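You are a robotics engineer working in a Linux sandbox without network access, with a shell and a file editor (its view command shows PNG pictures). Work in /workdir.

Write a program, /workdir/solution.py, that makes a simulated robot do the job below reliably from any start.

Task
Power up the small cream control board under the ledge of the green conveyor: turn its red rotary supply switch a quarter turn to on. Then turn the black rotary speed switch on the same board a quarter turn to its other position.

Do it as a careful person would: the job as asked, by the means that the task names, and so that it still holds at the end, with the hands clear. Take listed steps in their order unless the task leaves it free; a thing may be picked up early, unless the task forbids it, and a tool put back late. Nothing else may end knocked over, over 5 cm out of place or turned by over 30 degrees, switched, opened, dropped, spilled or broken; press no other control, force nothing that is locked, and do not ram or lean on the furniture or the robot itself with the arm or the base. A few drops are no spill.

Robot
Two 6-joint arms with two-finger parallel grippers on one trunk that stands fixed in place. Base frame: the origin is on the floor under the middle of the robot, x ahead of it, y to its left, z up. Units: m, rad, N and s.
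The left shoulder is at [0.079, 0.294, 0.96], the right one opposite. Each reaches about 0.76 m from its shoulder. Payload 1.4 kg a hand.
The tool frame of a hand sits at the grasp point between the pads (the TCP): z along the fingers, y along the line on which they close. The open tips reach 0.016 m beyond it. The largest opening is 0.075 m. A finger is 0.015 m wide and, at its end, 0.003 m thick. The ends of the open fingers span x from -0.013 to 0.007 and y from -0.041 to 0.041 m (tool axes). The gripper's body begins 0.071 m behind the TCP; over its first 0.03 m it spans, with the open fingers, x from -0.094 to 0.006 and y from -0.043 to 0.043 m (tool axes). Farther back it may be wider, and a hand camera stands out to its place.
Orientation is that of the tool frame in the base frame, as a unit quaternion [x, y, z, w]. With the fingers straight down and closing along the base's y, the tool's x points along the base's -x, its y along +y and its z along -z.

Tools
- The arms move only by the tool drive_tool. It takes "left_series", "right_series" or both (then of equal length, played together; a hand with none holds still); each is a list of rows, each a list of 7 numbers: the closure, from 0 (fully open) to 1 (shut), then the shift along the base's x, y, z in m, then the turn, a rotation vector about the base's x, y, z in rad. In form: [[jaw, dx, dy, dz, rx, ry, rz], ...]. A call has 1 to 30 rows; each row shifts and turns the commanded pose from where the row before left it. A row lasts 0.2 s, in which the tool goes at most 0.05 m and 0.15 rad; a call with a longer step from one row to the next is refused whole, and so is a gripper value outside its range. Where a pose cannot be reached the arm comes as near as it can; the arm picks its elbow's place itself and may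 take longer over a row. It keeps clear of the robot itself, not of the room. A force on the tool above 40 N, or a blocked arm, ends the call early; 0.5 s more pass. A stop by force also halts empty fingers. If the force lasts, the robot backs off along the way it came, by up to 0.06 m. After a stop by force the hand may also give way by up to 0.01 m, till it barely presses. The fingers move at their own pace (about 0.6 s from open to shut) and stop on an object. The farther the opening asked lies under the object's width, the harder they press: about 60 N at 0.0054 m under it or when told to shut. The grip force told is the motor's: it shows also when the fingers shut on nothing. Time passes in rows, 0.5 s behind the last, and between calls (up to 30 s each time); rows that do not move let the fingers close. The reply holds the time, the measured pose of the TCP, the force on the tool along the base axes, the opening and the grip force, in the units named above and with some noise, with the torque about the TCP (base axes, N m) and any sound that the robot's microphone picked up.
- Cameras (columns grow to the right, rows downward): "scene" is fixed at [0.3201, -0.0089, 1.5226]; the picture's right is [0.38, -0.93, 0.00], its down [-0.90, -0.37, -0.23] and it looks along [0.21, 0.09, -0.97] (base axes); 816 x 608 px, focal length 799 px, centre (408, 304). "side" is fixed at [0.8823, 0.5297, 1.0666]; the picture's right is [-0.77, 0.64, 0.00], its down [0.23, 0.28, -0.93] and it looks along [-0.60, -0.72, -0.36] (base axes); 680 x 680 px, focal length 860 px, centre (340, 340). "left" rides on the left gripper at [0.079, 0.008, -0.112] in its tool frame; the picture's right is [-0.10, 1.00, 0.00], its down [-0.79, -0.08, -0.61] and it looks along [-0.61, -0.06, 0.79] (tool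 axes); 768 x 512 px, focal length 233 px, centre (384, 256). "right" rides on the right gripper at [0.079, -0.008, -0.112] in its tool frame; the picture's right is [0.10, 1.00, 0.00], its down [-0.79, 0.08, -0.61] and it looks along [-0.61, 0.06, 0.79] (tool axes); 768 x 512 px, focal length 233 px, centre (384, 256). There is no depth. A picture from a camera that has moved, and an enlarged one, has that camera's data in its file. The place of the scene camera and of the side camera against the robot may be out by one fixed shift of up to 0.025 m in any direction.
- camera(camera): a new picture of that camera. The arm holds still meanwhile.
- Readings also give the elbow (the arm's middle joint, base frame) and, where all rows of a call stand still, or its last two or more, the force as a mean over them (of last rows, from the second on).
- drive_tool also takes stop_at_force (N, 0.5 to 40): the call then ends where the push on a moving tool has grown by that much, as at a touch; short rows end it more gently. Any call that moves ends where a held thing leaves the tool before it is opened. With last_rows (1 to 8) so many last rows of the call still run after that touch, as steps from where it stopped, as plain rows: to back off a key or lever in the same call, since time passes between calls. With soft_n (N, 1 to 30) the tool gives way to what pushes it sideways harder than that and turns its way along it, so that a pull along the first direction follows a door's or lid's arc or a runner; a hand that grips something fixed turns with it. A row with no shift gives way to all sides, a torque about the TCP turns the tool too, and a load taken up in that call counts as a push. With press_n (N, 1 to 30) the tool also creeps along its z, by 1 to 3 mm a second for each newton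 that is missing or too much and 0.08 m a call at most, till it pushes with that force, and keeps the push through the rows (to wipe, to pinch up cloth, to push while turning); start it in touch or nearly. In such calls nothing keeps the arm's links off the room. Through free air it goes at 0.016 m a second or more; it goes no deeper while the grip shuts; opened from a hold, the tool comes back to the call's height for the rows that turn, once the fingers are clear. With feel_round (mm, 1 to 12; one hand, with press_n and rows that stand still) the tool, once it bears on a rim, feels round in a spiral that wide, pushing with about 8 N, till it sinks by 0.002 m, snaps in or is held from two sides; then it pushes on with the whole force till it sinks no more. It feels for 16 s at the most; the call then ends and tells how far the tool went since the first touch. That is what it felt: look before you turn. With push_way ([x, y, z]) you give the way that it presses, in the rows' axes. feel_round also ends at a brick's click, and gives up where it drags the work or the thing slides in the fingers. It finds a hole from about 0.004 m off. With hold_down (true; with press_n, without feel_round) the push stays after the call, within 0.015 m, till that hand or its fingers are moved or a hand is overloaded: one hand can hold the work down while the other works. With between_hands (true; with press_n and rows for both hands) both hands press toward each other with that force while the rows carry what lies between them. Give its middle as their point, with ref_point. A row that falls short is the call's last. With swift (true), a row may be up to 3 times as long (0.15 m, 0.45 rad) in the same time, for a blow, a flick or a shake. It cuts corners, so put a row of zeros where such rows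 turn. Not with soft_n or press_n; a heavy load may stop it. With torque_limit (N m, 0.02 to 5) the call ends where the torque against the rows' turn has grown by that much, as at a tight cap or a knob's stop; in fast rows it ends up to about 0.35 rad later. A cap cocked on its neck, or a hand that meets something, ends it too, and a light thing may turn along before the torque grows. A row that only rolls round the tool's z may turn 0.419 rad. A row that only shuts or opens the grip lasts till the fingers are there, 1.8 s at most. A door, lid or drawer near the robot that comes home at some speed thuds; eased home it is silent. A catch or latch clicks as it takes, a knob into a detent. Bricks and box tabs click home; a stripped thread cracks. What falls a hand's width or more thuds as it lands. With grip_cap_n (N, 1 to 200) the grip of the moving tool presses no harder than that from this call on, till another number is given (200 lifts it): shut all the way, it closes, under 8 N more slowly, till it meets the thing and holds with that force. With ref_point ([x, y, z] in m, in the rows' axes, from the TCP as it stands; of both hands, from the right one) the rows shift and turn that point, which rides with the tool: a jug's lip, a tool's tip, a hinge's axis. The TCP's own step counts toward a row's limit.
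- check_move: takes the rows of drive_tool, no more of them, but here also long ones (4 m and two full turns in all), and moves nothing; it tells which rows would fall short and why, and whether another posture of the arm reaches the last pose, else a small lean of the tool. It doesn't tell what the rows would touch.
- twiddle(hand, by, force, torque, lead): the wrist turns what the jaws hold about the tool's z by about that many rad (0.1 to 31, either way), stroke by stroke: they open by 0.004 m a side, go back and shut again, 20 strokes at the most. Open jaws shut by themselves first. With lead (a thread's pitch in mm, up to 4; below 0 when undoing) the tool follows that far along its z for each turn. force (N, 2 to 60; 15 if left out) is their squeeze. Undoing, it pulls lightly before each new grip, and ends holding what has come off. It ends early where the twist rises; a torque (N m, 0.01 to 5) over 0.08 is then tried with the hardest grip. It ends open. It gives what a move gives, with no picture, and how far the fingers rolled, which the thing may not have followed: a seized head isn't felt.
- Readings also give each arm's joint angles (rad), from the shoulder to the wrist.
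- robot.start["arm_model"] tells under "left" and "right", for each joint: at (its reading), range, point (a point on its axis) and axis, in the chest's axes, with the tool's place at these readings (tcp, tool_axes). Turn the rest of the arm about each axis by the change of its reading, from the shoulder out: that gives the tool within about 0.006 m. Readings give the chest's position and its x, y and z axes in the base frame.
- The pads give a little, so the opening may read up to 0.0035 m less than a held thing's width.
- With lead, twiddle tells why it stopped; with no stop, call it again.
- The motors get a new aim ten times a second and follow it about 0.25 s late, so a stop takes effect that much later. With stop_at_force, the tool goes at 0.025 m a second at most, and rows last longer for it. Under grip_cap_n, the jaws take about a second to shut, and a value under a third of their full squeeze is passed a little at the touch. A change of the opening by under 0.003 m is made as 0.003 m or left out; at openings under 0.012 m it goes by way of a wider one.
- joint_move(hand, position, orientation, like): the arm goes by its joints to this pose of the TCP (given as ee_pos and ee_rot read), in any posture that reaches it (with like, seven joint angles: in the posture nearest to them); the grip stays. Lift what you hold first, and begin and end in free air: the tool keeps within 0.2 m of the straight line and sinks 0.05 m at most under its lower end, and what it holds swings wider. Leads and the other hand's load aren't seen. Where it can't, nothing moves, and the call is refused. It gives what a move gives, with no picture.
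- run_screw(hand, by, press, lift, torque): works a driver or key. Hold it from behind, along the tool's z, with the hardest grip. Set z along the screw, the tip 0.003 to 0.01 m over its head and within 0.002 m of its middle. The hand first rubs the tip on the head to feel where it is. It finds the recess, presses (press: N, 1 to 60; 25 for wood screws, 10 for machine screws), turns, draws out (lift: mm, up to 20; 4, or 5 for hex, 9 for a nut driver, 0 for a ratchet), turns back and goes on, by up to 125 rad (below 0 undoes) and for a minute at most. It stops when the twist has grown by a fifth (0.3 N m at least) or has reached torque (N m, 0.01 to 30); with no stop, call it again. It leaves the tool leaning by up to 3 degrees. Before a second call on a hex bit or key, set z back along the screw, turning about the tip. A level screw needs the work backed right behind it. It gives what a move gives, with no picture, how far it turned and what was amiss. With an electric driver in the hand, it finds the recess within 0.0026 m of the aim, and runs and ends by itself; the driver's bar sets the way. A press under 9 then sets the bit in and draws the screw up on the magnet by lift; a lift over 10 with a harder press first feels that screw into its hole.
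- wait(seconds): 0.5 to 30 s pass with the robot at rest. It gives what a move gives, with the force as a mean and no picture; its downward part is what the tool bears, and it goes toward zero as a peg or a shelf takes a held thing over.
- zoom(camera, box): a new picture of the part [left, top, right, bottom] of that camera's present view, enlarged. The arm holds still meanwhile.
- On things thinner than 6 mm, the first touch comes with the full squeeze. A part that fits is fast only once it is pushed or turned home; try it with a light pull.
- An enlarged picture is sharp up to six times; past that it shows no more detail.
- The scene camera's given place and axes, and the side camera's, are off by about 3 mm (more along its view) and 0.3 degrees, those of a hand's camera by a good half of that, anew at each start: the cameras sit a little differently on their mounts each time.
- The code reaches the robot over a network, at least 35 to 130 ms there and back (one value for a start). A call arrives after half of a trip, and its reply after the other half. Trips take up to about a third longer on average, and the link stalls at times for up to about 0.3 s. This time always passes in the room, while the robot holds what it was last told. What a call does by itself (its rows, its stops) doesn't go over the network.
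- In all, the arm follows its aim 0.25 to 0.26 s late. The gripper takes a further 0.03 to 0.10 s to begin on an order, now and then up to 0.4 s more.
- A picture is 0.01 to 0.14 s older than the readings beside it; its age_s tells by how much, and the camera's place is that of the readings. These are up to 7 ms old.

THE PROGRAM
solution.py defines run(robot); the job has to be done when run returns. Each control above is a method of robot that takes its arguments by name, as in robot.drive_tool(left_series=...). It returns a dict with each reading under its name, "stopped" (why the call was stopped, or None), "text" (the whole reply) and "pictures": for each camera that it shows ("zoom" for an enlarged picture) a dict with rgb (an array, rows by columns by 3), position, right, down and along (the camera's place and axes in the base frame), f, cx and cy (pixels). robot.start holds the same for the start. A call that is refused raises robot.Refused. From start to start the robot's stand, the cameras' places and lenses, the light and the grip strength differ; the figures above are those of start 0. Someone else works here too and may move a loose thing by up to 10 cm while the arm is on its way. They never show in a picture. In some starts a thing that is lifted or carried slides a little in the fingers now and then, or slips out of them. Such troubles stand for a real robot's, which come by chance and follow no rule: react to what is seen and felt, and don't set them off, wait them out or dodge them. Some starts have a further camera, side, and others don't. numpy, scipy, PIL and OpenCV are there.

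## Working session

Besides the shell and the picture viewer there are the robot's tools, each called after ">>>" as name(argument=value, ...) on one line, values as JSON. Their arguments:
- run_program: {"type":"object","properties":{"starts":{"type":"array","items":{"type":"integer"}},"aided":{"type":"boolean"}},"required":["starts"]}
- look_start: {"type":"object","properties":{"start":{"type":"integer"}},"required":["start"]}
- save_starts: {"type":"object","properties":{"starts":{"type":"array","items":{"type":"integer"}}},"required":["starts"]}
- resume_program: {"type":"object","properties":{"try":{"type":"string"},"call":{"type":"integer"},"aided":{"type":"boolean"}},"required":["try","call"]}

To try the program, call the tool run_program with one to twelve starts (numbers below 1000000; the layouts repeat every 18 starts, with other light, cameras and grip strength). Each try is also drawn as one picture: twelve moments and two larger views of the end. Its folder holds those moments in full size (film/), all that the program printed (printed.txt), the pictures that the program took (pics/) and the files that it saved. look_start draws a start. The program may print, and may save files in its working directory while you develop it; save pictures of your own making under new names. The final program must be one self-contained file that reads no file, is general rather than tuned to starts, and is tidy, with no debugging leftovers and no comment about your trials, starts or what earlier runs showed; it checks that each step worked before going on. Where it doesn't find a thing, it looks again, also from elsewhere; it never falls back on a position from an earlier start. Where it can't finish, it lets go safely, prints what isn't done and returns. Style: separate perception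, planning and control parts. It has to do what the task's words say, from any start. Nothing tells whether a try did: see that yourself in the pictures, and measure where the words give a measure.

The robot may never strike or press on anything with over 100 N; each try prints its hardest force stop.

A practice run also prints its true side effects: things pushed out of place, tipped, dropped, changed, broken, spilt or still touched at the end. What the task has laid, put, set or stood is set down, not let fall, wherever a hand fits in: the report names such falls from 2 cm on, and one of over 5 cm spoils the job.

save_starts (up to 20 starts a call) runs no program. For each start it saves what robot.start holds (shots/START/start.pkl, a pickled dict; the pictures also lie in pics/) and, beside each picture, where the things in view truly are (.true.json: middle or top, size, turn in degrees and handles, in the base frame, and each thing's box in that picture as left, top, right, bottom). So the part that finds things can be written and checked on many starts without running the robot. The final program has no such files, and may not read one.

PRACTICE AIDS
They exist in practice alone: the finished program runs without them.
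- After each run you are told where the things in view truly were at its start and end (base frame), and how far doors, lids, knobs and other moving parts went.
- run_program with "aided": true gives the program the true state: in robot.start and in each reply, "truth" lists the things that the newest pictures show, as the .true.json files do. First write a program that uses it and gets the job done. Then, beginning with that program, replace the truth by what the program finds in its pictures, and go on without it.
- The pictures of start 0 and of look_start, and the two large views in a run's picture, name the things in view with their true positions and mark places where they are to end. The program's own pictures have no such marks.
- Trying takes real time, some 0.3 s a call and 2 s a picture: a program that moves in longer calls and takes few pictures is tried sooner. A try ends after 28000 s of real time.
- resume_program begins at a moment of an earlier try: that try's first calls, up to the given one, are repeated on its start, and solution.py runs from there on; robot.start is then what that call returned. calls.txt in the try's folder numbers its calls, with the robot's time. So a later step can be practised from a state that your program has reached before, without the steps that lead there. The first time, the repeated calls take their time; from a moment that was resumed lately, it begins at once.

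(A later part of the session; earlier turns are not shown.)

View /workdir/view/m_scene0.png

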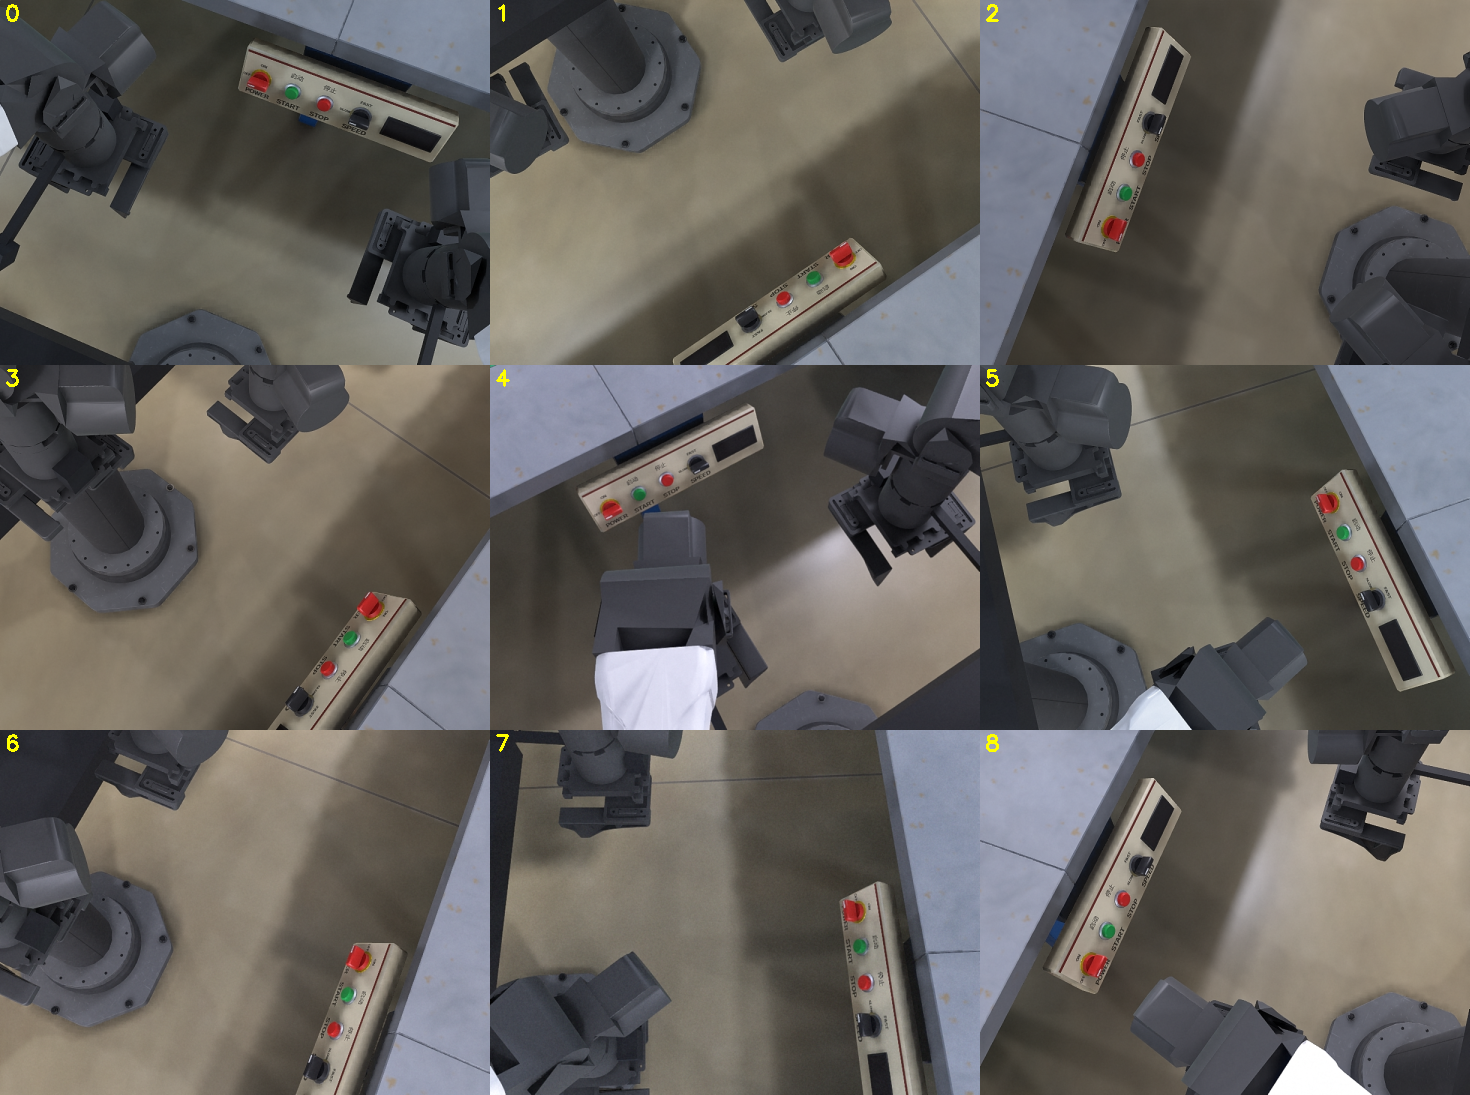

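View /workdir/view/m_scene1.png

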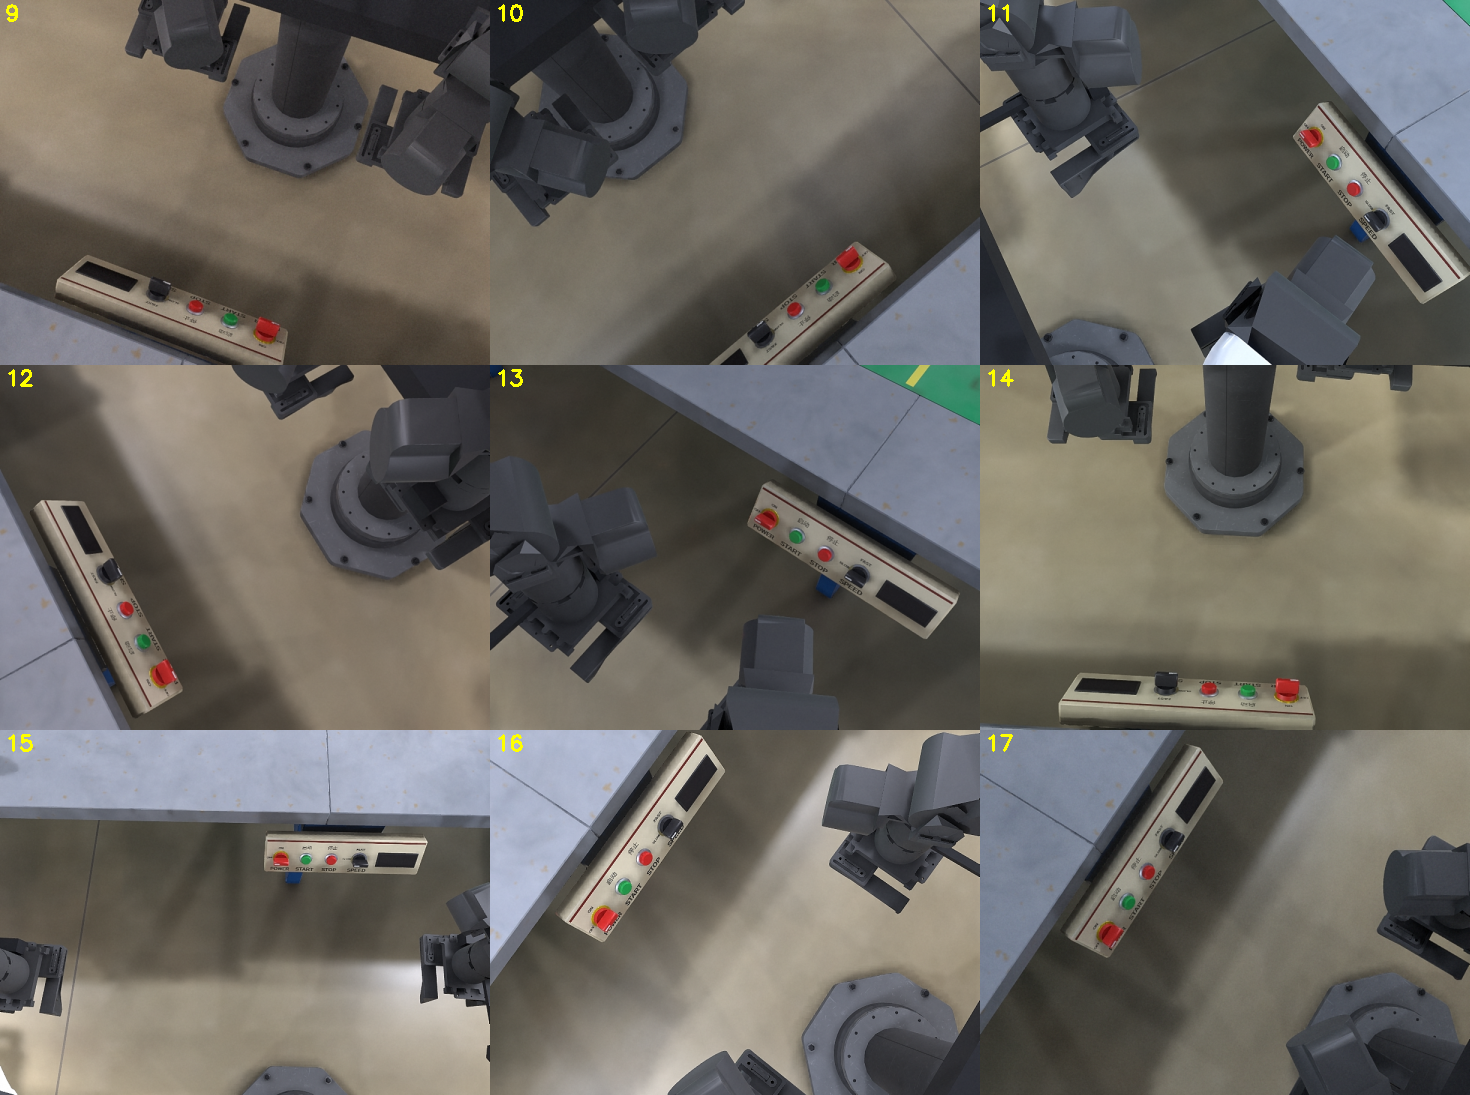

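View /workdir/view/m_side0.png

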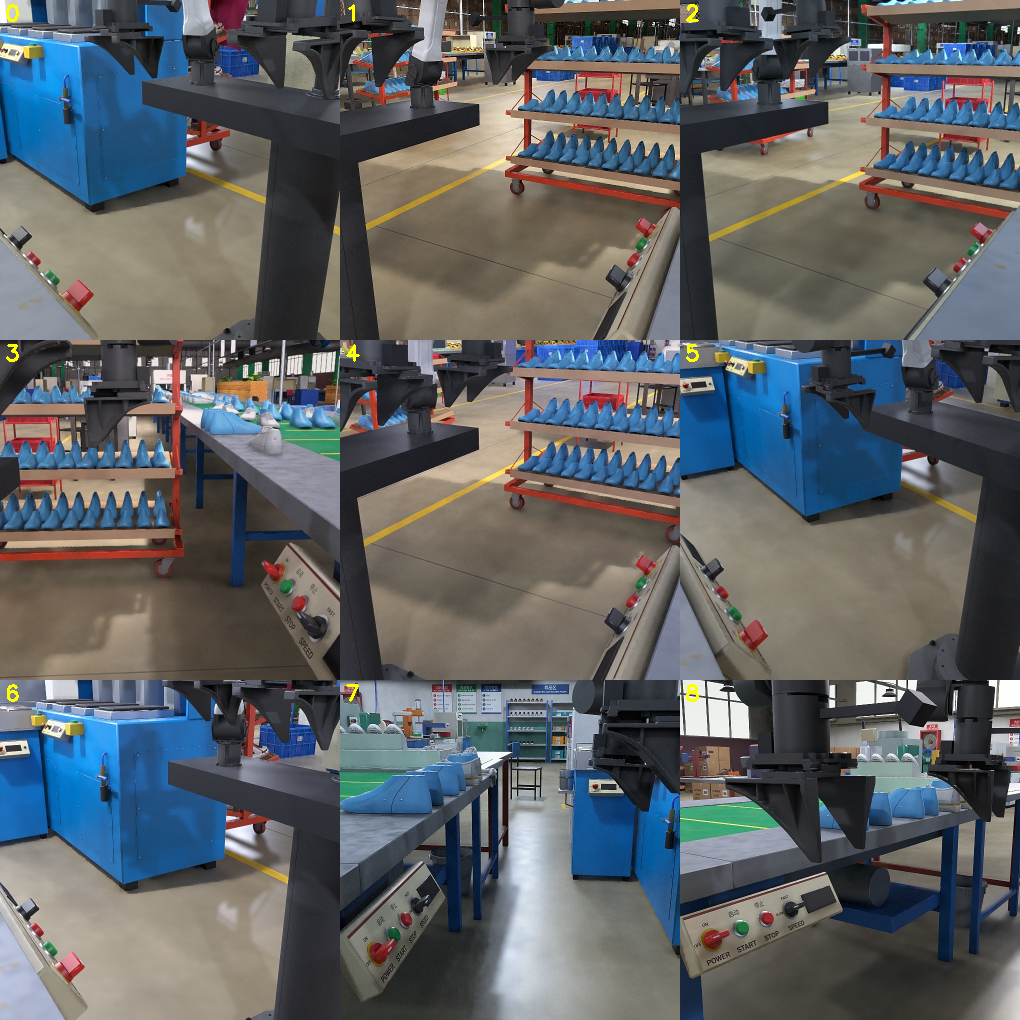

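```bash
cd /workdir; python3 -c "
import pickle,json,numpy as np,cv2
s=pickle.load(open('shots/8/start.pkl','rb'))
a=s['pictures']['side']['rgb'][370:610,0:340,::-1]
a=cv2.resize(a,None,fx=4,fy=4,interpolation=cv2.INTER_CUBIC)
cv2.imwrite('view/a.png',a)
s=pickle.load(open('shots/0/start.pkl','rb'))
a=s['pictures']['scene']['rgb'][50:280,380:780,::-1]
a=cv2.resize(a,None,fx=3.5,fy=3.5,interpolation=cv2.INTER_CUBIC)
cv2.imwrite('view/b.png',a)
for i in range(18):
    t=json.load(open(f'shots/{i}/pics/000_side.true.json'))
    print(i,[ (x['name'],x.get('centre')) for x in t['things'] if 'conveyor' not in x['name']])
    for c in ('left','right'):
        t=json.load(open(f'shots/{i}/pics/000_{c}.true.json'))
        print('   ',c,[ (x['name'][-12:],x.get('box')) for x in t['things']])
"
```

```text
0 []
    left [('power switch', [354, 296, 371, 310]), ('speed switch', None), (' stop button', None), ('start button', [332, 299, 343, 309])]
    right [('power switch', None), ('speed switch', [399, 291, 417, 305]), (' stop button', [431, 293, 440, 304]), ('start button', None)]
1 []
    left [('power switch', [356, 306, 373, 319]), ('speed switch', None)]
    right [('power switch', None), ('speed switch', [404, 296, 419, 308])]
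2 []
    left [('power switch', [389, 303, 404, 316]), ('speed switch', [328, 312, 332, 323])]
    right [('power switch', None), ('speed switch', [376, 316, 391, 329])]
3 []
    left [('power switch', [375, 290, 393, 305]), ('speed switch', None), ('start button', [351, 294, 363, 306]), (' stop button', [331, 297, 336, 308])]
    right [('power switch', None), ('speed switch', [371, 297, 385, 309]), ('start button', [421, 304, 430, 314]), (' stop button', [398, 301, 407, 310])]
4 []
    left [('power switch', [390, 314, 404, 326]), ('speed switch', [325, 320, 331, 332])]
    right [('power switch', None), ('speed switch', [411, 311, 426, 324])]
5 []
    left [('power switch', [388, 295, 402, 307]), ('speed switch', [328, 302, 333, 313]), (' stop button', [346, 300, 355, 310])]
    right [('power switch', None), ('speed switch', [403, 324, 420, 339]), (' stop button', [435, 328, 442, 339])]
6 []
    left [('power switch', [379, 290, 394, 303]), ('speed switch', None)]
    right [('power switch', None), ('speed switch', [370, 305, 384, 317])]
7 []
    left [('power switch', [368, 309, 384, 322]), ('speed switch', None)]
    right [('power switch', None), ('speed switch', [373, 323, 389, 337])]
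8 []
    left [('power switch', [343, 308, 362, 323]), ('speed switch', None), ('start button', [327, 311, 331, 321]), (' stop button', None)]
    right [('power switch', None), ('speed switch', [389, 314, 406, 328]), ('start button', None), (' stop button', [420, 318, 431, 329])]
9 []
    left [('power switch', [357, 292, 374, 307]), ('speed switch', None), ('start button', [334, 296, 345, 307]), (' stop button', None)]
    right [('power switch', None), ('speed switch', [370, 299, 386, 312]), ('start button', [426, 306, 436, 316]), (' stop button', [401, 303, 411, 313])]
10 []
    left [('power switch', [401, 293, 415, 304]), ('speed switch', [330, 294, 344, 306])]
    right [('power switch', None), ('speed switch', [374, 321, 390, 335])]
11 []
    left [('power switch', [369, 302, 383, 314]), ('speed switch', None)]
    right [('power switch', None), ('speed switch', [402, 307, 419, 320])]
12 []
    left [('power switch', [385, 297, 399, 309]), ('speed switch', None)]
    right [('power switch', None), ('speed switch', [380, 313, 395, 326])]
13 []
    left [('power switch', [387, 314, 402, 326]), ('speed switch', None)]
    right [('power switch', None), ('speed switch', [382, 317, 398, 330])]
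14 []
    left [('power switch', [389, 301, 404, 313]), ('speed switch', [329, 310, 335, 322])]
    right [('power switch', None), ('speed switch', [383, 310, 399, 324])]
15 []
    left [('power switch', None), ('speed switch', [167, 329, 188, 341]), (' stop button', [199, 328, 209, 338])]
    right [('power switch', None), ('speed switch', [401, 313, 418, 328]), (' stop button', [433, 316, 439, 327])]
16 []
    left [('power switch', [361, 295, 377, 307]), ('speed switch', None), (' stop button', None)]
    right [('power switch', None), ('speed switch', [404, 325, 422, 339]), (' stop button', None)]
17 []
    left [('power switch', [390, 307, 405, 320]), ('speed switch', None)]
    right [('power switch', None), ('speed switch', [372, 316, 387, 328])]
```

View /workdir/view/a.png

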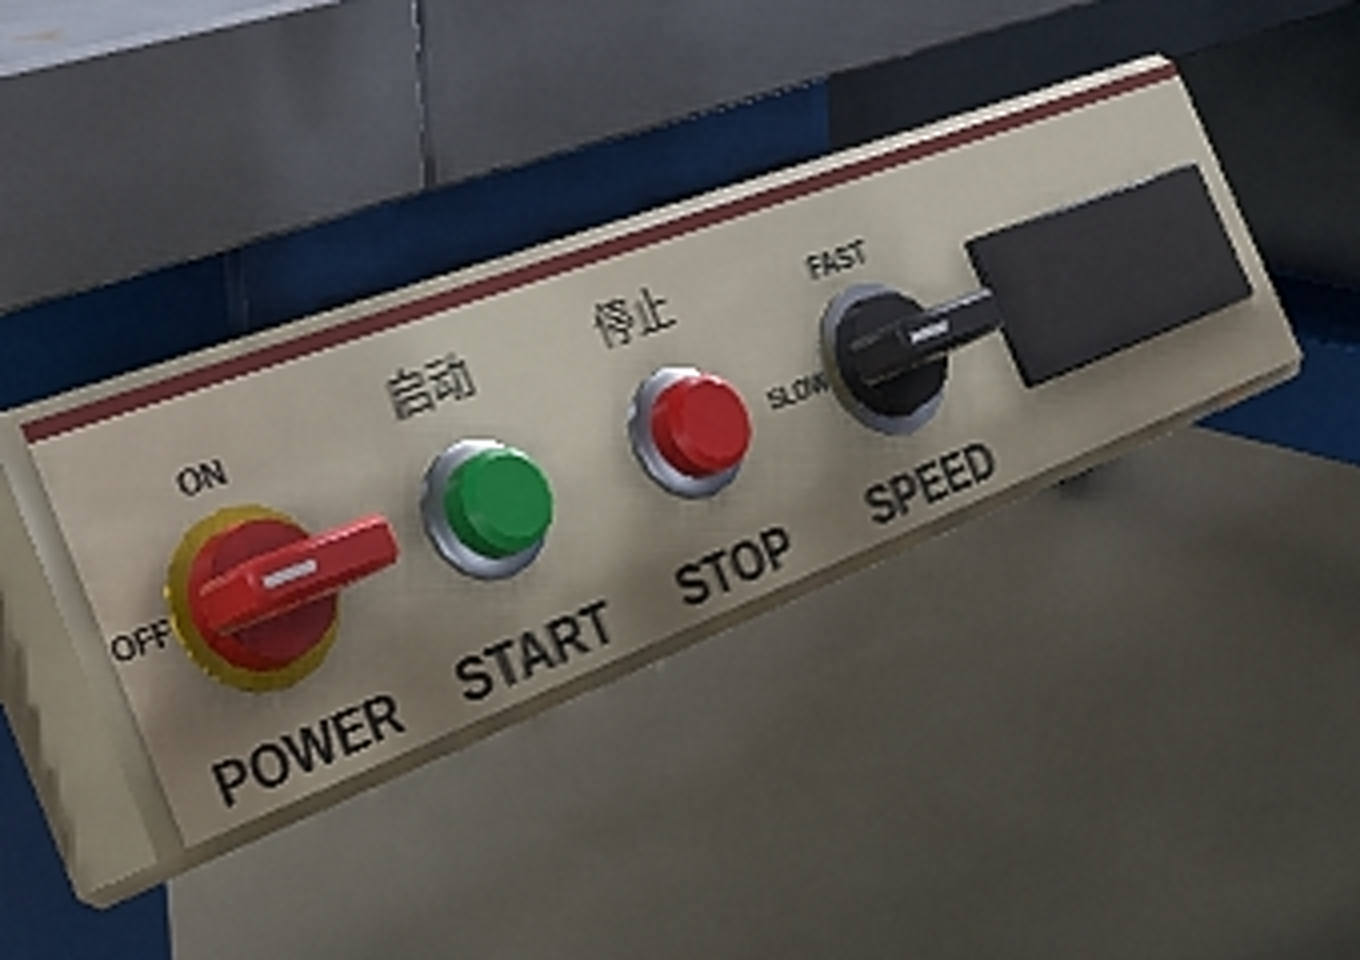

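View /workdir/view/b.png

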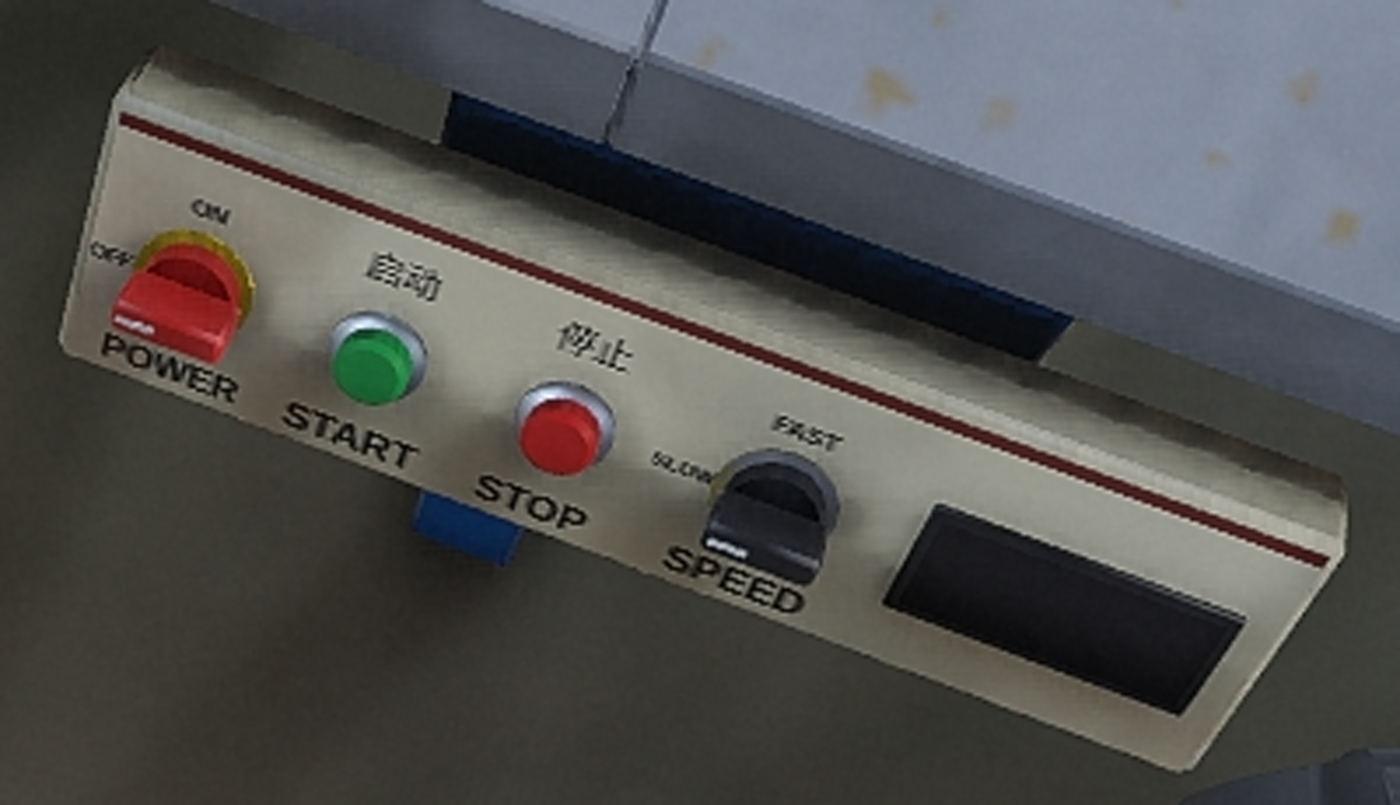

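```bash
cd /workdir; cat > kin.py <<'E'
import pickle,numpy as np
from scipy.spatial.transform import Rotation as Ro
from scipy.optimize import least_squares
def fk(m,q):
    R=np.eye(3);t=np.zeros(3);pts=[]
    for a,p,q0,qq in zip(m['axis'],m['point'],m['at'],q):
        a=np.array(a);p=np.array(p)
        pts.append(R@p+t)
        if np.linalg.norm(a)<.5: continue
        r=Ro.from_rotvec(a/np.linalg.norm(a)*(qq-q0)).as_matrix()
        t=R@(p-r@p)+t;R=R@r
    return R@np.array(m['tcp'])+t+[0,0,.96],R@np.array(m['tool_axes']).T,np.array(pts)+[0,0,.96]
def ik(m,p,Rt,q0=None):
    idx=[0,1,3,4,5,6]
    def f(x):
        q=np.zeros(7);q[idx]=x
        a,R,_=fk(m,q)
        return np.r_[a-p,0.2*Ro.from_matrix(R@Rt.T).as_rotvec()]
    rg=np.array(m['range'])[idx]
    r=least_squares(f,np.array(m['at'] if q0 is None else q0)[idx],bounds=(rg[:,0],rg[:,1]))
    q=np.zeros(7);q[idx]=r.x
    return q,np.linalg.norm(r.fun)
if __name__=='__main__':
    s=pickle.load(open('shots/0/start.pkl','rb'))
    ax=np.array([.866,0,-.5])
    R0=np.c_[np.cross([0,1,0],ax),[0,1,0],ax]
    np.set_printoptions(precision=2,suppress=True)
    for hand in('left','right'):
      m=s['arm_model'][hand]
      for P in ([.716,.104,.704],[.666,.154,.704],[.716,-.088,.704],[.716,-.038,.704]):
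        for so in (0.12,0.01):
          for roll in (-100,0,10):
            R=Ro.from_rotvec(ax*np.radians(roll)).as_matrix()@R0
            q,e=ik(m,np.array(P)-so*ax,R)
            print(hand,P,so,roll,q,round(e,4),fk(m,q)[2][3],fk(m,q)[2][4])
E
python3 kin.py
```

```text
left [0.716, 0.104, 0.704] 0.12 -100 [ 0.36  1.02  0.    1.85 -0.74  1.88  1.93] 0.0 [0.29 0.21 1.1 ] [0.41 0.17 0.88]
left [0.716, 0.104, 0.704] 0.12 0 [ 0.43  0.97  0.    1.66 -0.49  1.94  0.22] 0.0 [0.28 0.2  1.11] [0.43 0.13 0.92]
left [0.716, 0.104, 0.704] 0.12 10 [ 0.44  0.98  0.    1.64 -0.48  1.95  0.06] 0.0 [0.28 0.2  1.11] [0.43 0.12 0.92]
left [0.716, 0.104, 0.704] 0.01 -100 [ 0.3   1.41  0.    1.19 -0.48  1.83  1.9 ] 0.0 [0.33 0.22 1.  ] [0.5  0.17 0.82]
left [0.716, 0.104, 0.704] 0.01 0 [ 0.36  1.42  0.    0.93 -0.23  1.88  0.18] 0.0 [0.32 0.2  1.  ] [0.53 0.13 0.87]
left [0.716, 0.104, 0.704] 0.01 10 [ 0.37  1.44  0.    0.9  -0.21  1.89  0.02] 0.0 [0.32 0.2  0.99] [0.53 0.12 0.87]
left [0.666, 0.154, 0.704] 0.12 -100 [ 0.28  0.92  0.    2.16 -0.97  1.81  1.89] 0.0 [0.28 0.24 1.12] [0.35 0.21 0.88]
left [0.666, 0.154, 0.704] 0.12 0 [ 0.37  0.82  0.    2.01 -0.71  1.89  0.19] 0.0 [0.26 0.22 1.14] [0.38 0.18 0.92]
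left [0.666, 0.154, 0.704] 0.12 10 [ 0.38  0.83  0.    2.   -0.7   1.9   0.03] 0.0 [0.26 0.22 1.14] [0.38 0.17 0.92]
left [0.666, 0.154, 0.704] 0.01 -100 [ 0.22  1.26  0.    1.6  -0.75  1.77  1.86] 0.0 [0.32 0.24 1.04] [0.45 0.21 0.82]
left [0.666, 0.154, 0.704] 0.01 0 [ 0.3   1.2   0.    1.46 -0.54  1.83  0.15] 0.0 [0.31 0.22 1.06] [0.47 0.17 0.87]
left [0.666, 0.154, 0.704] 0.01 10 [ 0.31  1.2   0.    1.44 -0.53  1.84 -0.01] 0.0 [0.31 0.22 1.05] [0.47 0.17 0.87]
left [0.716, -0.088, 0.704] 0.12 -100 [ 0.7   1.27  0.    1.23 -0.32  2.15  2.06] 0.0139 [0.27 0.13 1.04] [0.42 0.   0.88]
left [0.716, -0.088, 0.704] 0.12 0 [0.73 1.4  0.   0.72 0.12 2.19 0.42] 0.0 [0.27 0.11 1.01] [ 0.45 -0.05  0.93]
left [0.716, -0.088, 0.704] 0.12 10 [0.74 1.44 0.   0.62 0.17 2.2  0.26] 0.0 [0.27 0.11 0.99] [ 0.45 -0.06  0.93]
left [0.716, -0.088, 0.704] 0.01 -100 [0.6  1.83 0.   0.24 0.07 2.05 2.06] 0.0245 [0.29 0.15 0.89] [0.49 0.01 0.83]
left [0.716, -0.088, 0.704] 0.01 0 [0.62 1.76 0.   0.24 0.05 2.04 0.3 ] 0.0513 [0.29 0.14 0.91] [ 0.49 -0.01  0.86]
left [0.716, -0.088, 0.704] 0.01 10 [0.63 1.76 0.   0.24 0.04 2.03 0.13] 0.0545 [0.29 0.14 0.91] [ 0.49 -0.01  0.86]
left [0.716, -0.038, 0.704] 0.12 -100 [ 0.62  1.17  0.    1.44 -0.44  2.1   2.06] 0.0057 [0.27 0.15 1.06] [0.42 0.04 0.88]
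left [0.716, -0.038, 0.704] 0.12 0 [ 0.67  1.21  0.    1.11 -0.12  2.14  0.37] 0.0 [0.27 0.13 1.05] [ 0.44 -0.    0.93]
left [0.716, -0.038, 0.704] 0.12 10 [ 0.68  1.23  0.    1.06 -0.09  2.14  0.21] 0.0 [0.27 0.13 1.05] [ 0.44 -0.01  0.93]
left [0.716, -0.038, 0.704] 0.01 -100 [0.53 1.8  0.   0.31 0.05 2.03 2.03] 0.0 [0.3  0.16 0.9 ] [0.51 0.04 0.83]
left [0.716, -0.038, 0.704] 0.01 0 [0.56 1.76 0.   0.24 0.1  2.02 0.28] 0.0279 [0.3  0.15 0.91] [0.51 0.02 0.86]
left [0.716, -0.038, 0.704] 0.01 10 [0.57 1.76 0.   0.24 0.09 2.02 0.11] 0.031 [0.29 0.15 0.91] [0.5  0.01 0.86]
right [0.716, 0.104, 0.704] 0.12 -100 [ 0.83  1.71  0.    0.24  0.29  2.24 -1.27] 0.0112 [ 0.25 -0.09  0.92] [0.42 0.09 0.89]
right [0.716, 0.104, 0.704] 0.12 0 [0.75 1.52 0.   0.47 0.26 2.21 0.44] 0.0 [ 0.27 -0.11  0.97] [0.45 0.06 0.93]
right [0.716, 0.104, 0.704] 0.12 10 [0.75 1.45 0.   0.61 0.18 2.2  0.61] 0.0 [ 0.27 -0.11  0.99] [0.45 0.06 0.93]
right [0.716, 0.104, 0.704] 0.01 -100 [ 0.7   1.82  0.    0.24  0.03  2.01 -1.42] 0.0723 [ 0.27 -0.12  0.89] [0.46 0.04 0.83]
right [0.716, 0.104, 0.704] 0.01 0 [0.64 1.77 0.   0.24 0.04 2.04 0.31] 0.0593 [ 0.28 -0.13  0.91] [0.48 0.01 0.86]
right [0.716, 0.104, 0.704] 0.01 10 [0.63 1.77 0.   0.24 0.04 2.04 0.48] 0.056 [ 0.28 -0.14  0.91] [0.48 0.01 0.86]
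right [0.666, 0.154, 0.704] 0.12 -100 [ 0.95  1.71  0.    0.24  0.33  2.31 -1.19] 0.0183 [ 0.22 -0.07  0.92] [0.37 0.13 0.89]
right [0.666, 0.154, 0.704] 0.12 0 [0.87 1.62 0.   0.24 0.44 2.3  0.54] 0.001 [ 0.24 -0.08  0.95] [0.4  0.11 0.93]
right [0.666, 0.154, 0.704] 0.12 10 [0.87 1.49 0.   0.51 0.3  2.29 0.71] 0.0 [ 0.24 -0.08  0.98] [0.4  0.1  0.93]
right [0.666, 0.154, 0.704] 0.01 -100 [ 0.81  1.82  0.    0.24  0.06  2.09 -1.36] 0.0711 [ 0.25 -0.1   0.9 ] [0.42 0.08 0.83]
right [0.666, 0.154, 0.704] 0.01 0 [0.75 1.76 0.   0.24 0.08 2.12 0.38] 0.0546 [ 0.26 -0.11  0.91] [0.45 0.06 0.86]
right [0.666, 0.154, 0.704] 0.01 10 [0.74 1.76 0.   0.24 0.09 2.13 0.55] 0.0508 [ 0.27 -0.11  0.91] [0.45 0.06 0.86]
right [0.716, -0.088, 0.704] 0.12 -100 [ 0.56  1.11  0.    1.58 -0.52  2.05 -1.44] 0.0 [ 0.28 -0.16  1.08] [ 0.41 -0.08  0.88]
right [0.716, -0.088, 0.704] 0.12 0 [ 0.46  0.99  0.    1.62 -0.46  1.96  0.24] 0.0 [ 0.28 -0.19  1.11] [ 0.43 -0.12  0.93]
right [0.716, -0.088, 0.704] 0.12 10 [ 0.44  0.98  0.    1.64 -0.48  1.95  0.41] 0.0 [ 0.28 -0.2   1.11] [ 0.43 -0.12  0.92]
right [0.716, -0.088, 0.704] 0.01 -100 [ 0.47  1.58  0.    0.78 -0.22  1.98 -1.5 ] 0.0 [ 0.31 -0.17  0.96] [ 0.5  -0.07  0.83]
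right [0.716, -0.088, 0.704] 0.01 0 [ 0.38  1.46  0.    0.85 -0.18  1.9   0.2 ] 0.0 [ 0.32 -0.19  0.99] [ 0.53 -0.11  0.87]
right [0.716, -0.088, 0.704] 0.01 10 [ 0.37  1.44  0.    0.89 -0.21  1.89  0.37] 0.0 [ 0.32 -0.2   0.99] [ 0.53 -0.12  0.87]
right [0.716, -0.038, 0.704] 0.12 -100 [ 0.65  1.19  0.    1.39 -0.38  2.12 -1.38] 0.0 [ 0.27 -0.14  1.06] [ 0.42 -0.03  0.88]
right [0.716, -0.038, 0.704] 0.12 0 [ 0.55  1.06  0.    1.46 -0.35  2.04  0.3 ] 0.0 [ 0.27 -0.17  1.09] [ 0.44 -0.07  0.93]
right [0.716, -0.038, 0.704] 0.12 10 [ 0.53  1.05  0.    1.49 -0.37  2.03  0.46] 0.0 [ 0.27 -0.17  1.09] [ 0.44 -0.08  0.93]
right [0.716, -0.038, 0.704] 0.01 -100 [ 0.55  1.83  0.    0.24  0.08  2.03 -1.45] 0.0043 [ 0.29 -0.16  0.89] [ 0.5  -0.03  0.83]
right [0.716, -0.038, 0.704] 0.01 0 [0.46 1.63 0.   0.47 0.04 1.97 0.24] 0.0 [ 0.31 -0.17  0.94] [ 0.53 -0.07  0.87]
right [0.716, -0.038, 0.704] 0.01 10 [ 0.45  1.59  0.    0.57 -0.02  1.96  0.41] 0.0 [ 0.32 -0.18  0.96] [ 0.53 -0.07  0.87]
```

```bash
cd /workdir; cat > solution.py <<'E'
import pickle,numpy as np
from scipy.spatial.transform import Rotation as Ro
def pose(r,h): return np.array(r[h+'_ee_pos']),Ro.from_quat(r[h+'_ee_rot']).as_matrix()
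LOG=[]
def keep(tag,r):
    LOG.append((tag,r)); 
    print('==',tag,list(r.get('pictures',{})),r['stopped']); print(r['text'])
    return r
def move(robot,r,h,p,R,jaw,step=0.03,**kw):
    p0,R0=pose(r,h); d=p-p0; w=Ro.from_matrix(R@R0.T).as_rotvec()
    n=int(max(1,np.ceil(np.linalg.norm(d)/step),np.ceil(np.linalg.norm(w)/0.12)))
    rows=[[jaw,*(d/n),*(w/n)]]*n
    r=robot.drive_tool(**{h+'_series':[list(map(float,x)) for x in rows]},**kw)
    p1,R1=pose(r,h)
    print('err',np.round(p1-p,4),np.round(np.degrees(Ro.from_matrix(R1@R.T).as_rotvec()),2))
    return r
def run(robot):
    r=robot.start; LOG.append(('start',r))
    T={t['name']:t for t in (r['truth']['things'] if isinstance(r['truth'],dict) else r['truth'])}
    P=np.array(T['right conveyor power switch']['pivot']);S=np.array(T['right conveyor speed switch']['pivot'])
    ax=np.array([.866,0,-.5])
    for cam in ('scene','side'):
        c=r['pictures'][cam]
        for tag,X,hw in (('all',(P+S)/2+[0,-.05,0],.21),('P',P,.06),('S',S,.06)):
            d=X-c['position'];z=d@c['along']
            u=c['cx']+c['f']*(d@c['right'])/z;v=c['cy']+c['f']*(d@c['down'])/z;w=c['f']*hw/z
            H,W=c['rgb'].shape[:2]
            keep(cam+tag,robot.zoom(camera=cam,box=[int(max(0,u-w)),int(max(0,v-w)),int(min(W,u+w)),int(min(H,v+w))]))
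    R0=np.c_[np.cross([0,1,0],ax),[0,1,0],ax]
    for h,K in (('left',P),('right',S)):
        home=pose(r,h)
        for so,roll in ((.16,0),(.10,0),(.10,-90),(.06,-90),(.06,0),(.16,0)):
            R=Ro.from_rotvec(ax*np.radians(roll)).as_matrix()@R0
            r=keep(f'{h} {so} {roll}',move(robot,r,h,K-so*ax,R,0.))
            keep(f'cam {h} {so} {roll}',robot.camera(camera=h))
            if so==.06: keep(f'zoom {h} {so} {roll}',robot.zoom(camera=h,box=[234,130,534,330]))
        r=keep('home',move(robot,r,h,*home,0.))
    pickle.dump(LOG,open('log.pkl','wb'))
E
```

```text
(no output)
```

>>> run_program(starts=[8], aided=true)

```text
start 8: the program ran to its end; ended at 36 s after 36 calls; force stops 0; side effects: none; picture: runs/002_start8/film.png
truly, at the start (base frame, m): right conveyor power switch middle [0.716, 0.104, 0.704], turned to 0.0 degrees (shut 0.0, open 90.0); right conveyor speed switch middle [0.716, -0.088, 0.704], turned to 0.0 degrees (shut 0.0, open 90.0); right conveyor start button middle [0.722, 0.042, 0.7], slid to -0.0 (shut 0.0, open 0.004); right conveyor stop button middle [0.722, -0.02, 0.7], slid to -0.0 (shut 0.0, open 0.004)
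truly, at the end (base frame, m): right conveyor power switch middle [0.716, 0.104, 0.704], turned to 0.0 degrees (shut 0.0, open 90.0); right conveyor speed switch middle [0.716, -0.088, 0.704], turned to 0.0 degrees (shut 0.0, open 90.0); right conveyor start button middle [0.722, 0.042, 0.7], slid to -0.0 (shut 0.0, open 0.004); right conveyor stop button middle [0.722, -0.02, 0.7], slid to -0.0 (shut 0.0, open 0.004)
truly, parts that move: right conveyor power switch turns from 0 (shut) to 90 (open) degrees: 0 at the start, 0 to 0 on the way, 0 at the end; right conveyor speed switch turns from 0 (shut) to 90 (open) degrees: 0 at the start, 0 to 0 on the way, 0 at the end; right conveyor start button slides from 0 (shut) to 4 (open) mm: -0 at the start, -0 to -0 on the way, -0 at the end; right conveyor stop button slides from 0 (shut) to 4 (open) mm: -0 at the start, -0 to -0 on the way, -0 at the end
left_grip_width: 0.0749
left_gripper_force: 0.0
left_joint angles: [0.288, 0.482, 0.0, 1.484, 1.164, 1.583, 0.297]
left_elbow: [0.196, 0.2599, 1.1942]
right_ee_pos: [0.6717, -0.089, 0.7087]
right_ee_rot: [-0.012, 0.871, 0.001, 0.491]
right_force: [6.6, 2.4, -3.9]
right_ft_torque: [-0.09, 0.11, 0.02]
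right_grip_width: 0.0749
right_gripper_force: 0.0
right_joint angles: [0.403, 1.306, 0.0, 1.171, -0.328, 1.901, 0.197]
right_elbow: [0.313, -0.1922, 1.0291]
right joints allow a turn about the tool's z of: [1.745, -2.269]
chest position: [0.0001, 0.0001, 0.9603]
chest axes: [[1.0, 0.0, 0.0], [0.0, 1.0, 0.0], [0.0, 0.0, 1.0]]
== cam right 0.06 0 ['right'] None
taken
== zoom right 0.06 0 ['zoom'] None
2.56 times; it has an f, cx and cy of its own
err [ 0.0036 -0.0045  0.0014] [ 0.31 -0.41 -0.08]
== right 0.16 0 [] None
clock: 32.8
left_ee_pos: [0.3946, 0.1897, 0.914]
left_ee_rot: [-0.005, 1.0, 0.004, 0.007]
left_force: [-2.2, 0.9, -1.1]
left_ft_torque: [0.05, -0.06, -0.03]
left_grip_width: 0.0749
left_gripper_force: 0.1
left_joint angles: [0.288, 0.482, 0.0, 1.484, 1.164, 1.583, 0.297]
left_elbow: [0.196, 0.2599, 1.1942]
right_ee_pos: [0.593, -0.0925, 0.7784]
right_ee_rot: [0.002, 0.864, 0.002, 0.503]
right_force: [5.5, 2.0, -2.9]
right_ft_torque: [-0.06, 0.08, 0.06]
right_grip_width: 0.0749
right_gripper_force: 0.0
right_joint angles: [0.468, 0.899, 0.0, 1.742, -0.503, 1.972, 0.251]
right_elbow: [0.262, -0.1981, 1.1239]
right joints allow a turn about the tool's z of: [1.745, -2.269]
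chest position: [0.0001, 0.0001, 0.9603]
chest axes: [[1.0, 0.0, 0.0], [0.0, 1.0, 0.0], [0.0, 0.0, 1.0]]
== cam right 0.16 0 ['right'] None
taken
err [-0.0007  0.0047  0.0031] [-0.57 -0.23 -0.69]
== home [] None
clock: 35.6
left_ee_pos: [0.3946, 0.1897, 0.914]
left_ee_rot: [-0.005, 1.0, 0.004, 0.007]
left_force: [-1.7, 0.0, -1.0]
left_ft_torque: [0.02, -0.04, 0.02]
left_grip_width: 0.0749
left_gripper_force: 0.0
left_joint angles: [0.288, 0.482, 0.0, 1.484, 1.164, 1.583, 0.297]
left_elbow: [0.196, 0.2599, 1.1942]
right_ee_pos: [0.3543, -0.1674, 0.9173]
right_ee_rot: [0.007, 1.0, -0.002, 0.002]
right_force: [-1.1, 0.0, -2.2]
right_ft_torque: [-0.03, 0.01, -0.04]
right_grip_width: 0.0749
right_gripper_force: 0.0
right_joint angles: [0.374, 0.368, 0.0, 1.637, 1.134, 1.576, 0.387]
right_elbow: [0.1672, -0.2578, 1.2061]
right joints allow a turn about the tool's z of: [1.745, -2.618]
chest position: [0.0001, 0.0001, 0.9603]
chest axes: [[1.0, 0.0, 0.0], [0.0, 1.0, 0.0], [0.0, 0.0, 1.0]]
```

```bash
cd /workdir/runs/002_start8; ls . pics film; cat calls.txt; grep -E "^(==|err)" printed.txt; sed -n 1,60p printed.txt
```

```text
.:
calls.txt
film
film.png
log.pkl
pics
printed.txt
solution.py

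film:
00_0s.png
01_5s.png
02_5s.png
03_10s.png
04_16s.png
05_16s.png
06_21s.png
07_21s.png
08_26s.png
09_31s.png
10_31s.png
11_36s.png

pics:
000_left.json
000_left.png
000_right.json
000_right.png
000_scene.json
000_scene.png
000_side.json
000_side.png
001_zoom.json
001_zoom.png
002_zoom.json
002_zoom.png
003_zoom.json
003_zoom.png
004_zoom.json
004_zoom.png
005_zoom.json
005_zoom.png
006_zoom.json
006_zoom.png
008_left.json
008_left.png
010_left.json
010_left.png
013_left.json
013_left.png
015_left.json
015_left.png
016_zoom.json
016_zoom.png
019_left.json
019_left.png
020_zoom.json
020_zoom.png
023_left.json
023_left.png
027_right.json
027_right.png
029_right.json
029_right.png
032_right.json
032_right.png
034_right.json
034_right.png
035_zoom.json
035_zoom.png
037_right.json
037_right.png
039_zoom.json
039_zoom.png
041_right.json
041_right.png
1 0.1 s zoom
2 0.3 s zoom
3 0.6 s zoom
4 0.8 s zoom
5 0.9 s zoom
6 1.1 s zoom
7 3.6 s drive_tool
8 3.7 s camera
9 5.0 s drive_tool
10 5.2 s camera
11 8.7 s drive_tool
12 8.9 s camera
13 9.9 s drive_tool
14 10.0 s camera
15 10.2 s zoom
16 13.8 s drive_tool
17 14.0 s camera
18 14.1 s zoom
19 15.6 s drive_tool
20 15.8 s camera
21 18.3 s drive_tool
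22 21.0 s drive_tool
23 21.1 s camera
24 22.4 s drive_tool
25 22.5 s camera
26 26.0 s drive_tool
27 26.2 s camera
28 27.3 s drive_tool
29 27.4 s camera
30 27.6 s zoom
31 31.0 s drive_tool
32 31.1 s camera
33 31.3 s zoom
34 32.8 s drive_tool
35 32.9 s camera
36 35.6 s drive_tool
== sceneall ['zoom'] None
== sceneP ['zoom'] None
== sceneS ['zoom'] None
== sideall ['zoom'] None
== sideP ['zoom'] None
== sideS ['zoom'] None
err [-0.0027  0.004   0.001 ] [-0.53  0.67  0.23]
== left 0.16 0 [] None
== cam left 0.16 0 ['left'] None
err [ 0.0026 -0.0057  0.007 ] [ 0.   -1.44  0.  ]
== left 0.1 0 [] None
== cam left 0.1 0 ['left'] None
err [ 0.0025 -0.0012  0.0003] [ 0.28 -0.68 -1.14]
== left 0.1 -90 [] None
== cam left 0.1 -90 ['left'] None
err [-0.0019  0.0023  0.0013] [-0.21 -0.39 -0.12]
== left 0.06 -90 [] None
== cam left 0.06 -90 ['left'] None
== zoom left 0.06 -90 ['zoom'] None
err [-0.0002 -0.0001 -0.0028] [-0.42 -0.67  0.95]
== left 0.06 0 [] None
== cam left 0.06 0 ['left'] None
== zoom left 0.06 0 ['zoom'] None
err [-0.0021  0.0019 -0.0133] [ 1.24  1.28 -0.08]
== left 0.16 0 [] None
== cam left 0.16 0 ['left'] None
err [-0.0008 -0.0029  0.0012] [ 0.23 -0.35  0.69]
== home [] None
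err [-0.0033 -0.0013  0.0026] [ 0.07  0.51 -0.36]
== right 0.16 0 [] None
== cam right 0.16 0 ['right'] None
err [0.0014 0.0006 0.0041] [ 0.61 -1.08  0.09]
== right 0.1 0 [] None
== cam right 0.1 0 ['right'] None
err [0.0057 0.0019 0.0024] [-0.23 -0.93 -0.41]
== right 0.1 -90 [] None
== cam right 0.1 -90 ['right'] None
err [-0.004   0.0019 -0.0013] [-0.41  0.02  0.23]
== right 0.06 -90 [] None
== cam right 0.06 -90 ['right'] None
== zoom right 0.06 -90 ['zoom'] None
err [-0.0043 -0.001  -0.0183] [-0.59  1.18  1.25]
== right 0.06 0 [] None
== cam right 0.06 0 ['right'] None
== zoom right 0.06 0 ['zoom'] None
err [ 0.0036 -0.0045  0.0014] [ 0.31 -0.41 -0.08]
== right 0.16 0 [] None
== cam right 0.16 0 ['right'] None
err [-0.0007  0.0047  0.0031] [-0.57 -0.23 -0.69]
== home [] None
== sceneall ['zoom'] None
1.53 times; it has an f, cx and cy of its own
== sceneP ['zoom'] None
5.07 times; it has an f, cx and cy of its own
== sceneS ['zoom'] None
5.43 times; it has an f, cx and cy of its own
== sideall ['zoom'] None
1.65 times; it has an f, cx and cy of its own
== sideP ['zoom'] None
4.69 times; it has an f, cx and cy of its own
== sideS ['zoom'] None
5.67 times; it has an f, cx and cy of its own
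err [-0.0027  0.004   0.001 ] [-0.53  0.67  0.23]
== left 0.16 0 [] None
clock: 3.6
left_ee_pos: [0.5867, 0.108, 0.778]
left_ee_rot: [-0.004, 0.869, -0.003, 0.495]
left_force: [-6.3, 4.7, 2.4]
left_ft_torque: [-0.08, 0.04, -0.03]
left_grip_width: 0.0749
left_gripper_force: 0.1
left_joint angles: [0.44, 0.866, 0.0, 1.798, -0.51, 1.944, 0.246]
left_elbow: [0.2599, 0.2061, 1.131]
right_ee_pos: [0.355, -0.1722, 0.9142]
right_ee_rot: [0.001, 1.0, 0.003, 0.0]
right_force: [0.0, -0.2, -0.1]
right_ft_torque: [-0.03, 0.01, 0.01]
right_grip_width: 0.0749
right_gripper_force: 0.2
right_joint angles: [0.358, 0.368, 0.0, 1.649, 1.121, 1.566, 0.36]
right_elbow: [0.1681, -0.2599, 1.206]
left joints allow a turn about the tool's z of: [2.269, -1.745]
chest position: [0.0001, 0.0001, 0.9603]
chest axes: [[1.0, 0.0, 0.0], [0.0, 1.0, 0.0], [0.0, 0.0, 1.0]]
== cam left 0.16 0 ['left'] None
taken
err [ 0.0026 -0.0057  0.007 ] [ 0.   -1.44  0.  ]
== left 0.1 0 [] None
clock: 5.0
left_ee_pos: [0.644, 0.0983, 0.754]
left_ee_rot: [0.0, 0.86, 0.0, 0.511]
left_force: [-6.8, 1.9, 2.9]
left_ft_torque: [-0.05, -0.06, 0.06]
left_grip_width: 0.0749
left_gripper_force: 0.1
left_joint angles: [0.414, 1.089, 0.0, 1.477, -0.459, 1.932, 0.208]
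left_elbow: [0.292, 0.1981, 1.0829]
right_ee_pos: [0.355, -0.1721, 0.9142]
right_ee_rot: [0.001, 1.0, 0.003, 0.0]
right_force: [0.0, 0.3, 0.3]
right_ft_torque: [-0.02, -0.02, -0.01]
right_grip_width: 0.0749
right_gripper_force: 0.2
right_joint angles: [0.358, 0.368, 0.0, 1.649, 1.121, 1.566, 0.36]
right_elbow: [0.1681, -0.2599, 1.206]
left joints allow a turn about the tool's z of: [2.269, -1.745]
chest position: [0.0001, 0.0001, 0.9603]
chest axes: [[1.0, 0.0, 0.0], [0.0, 1.0, 0.0], [0.0, 0.0, 1.0]]
== cam left 0.1 0 ['left'] None
taken
```

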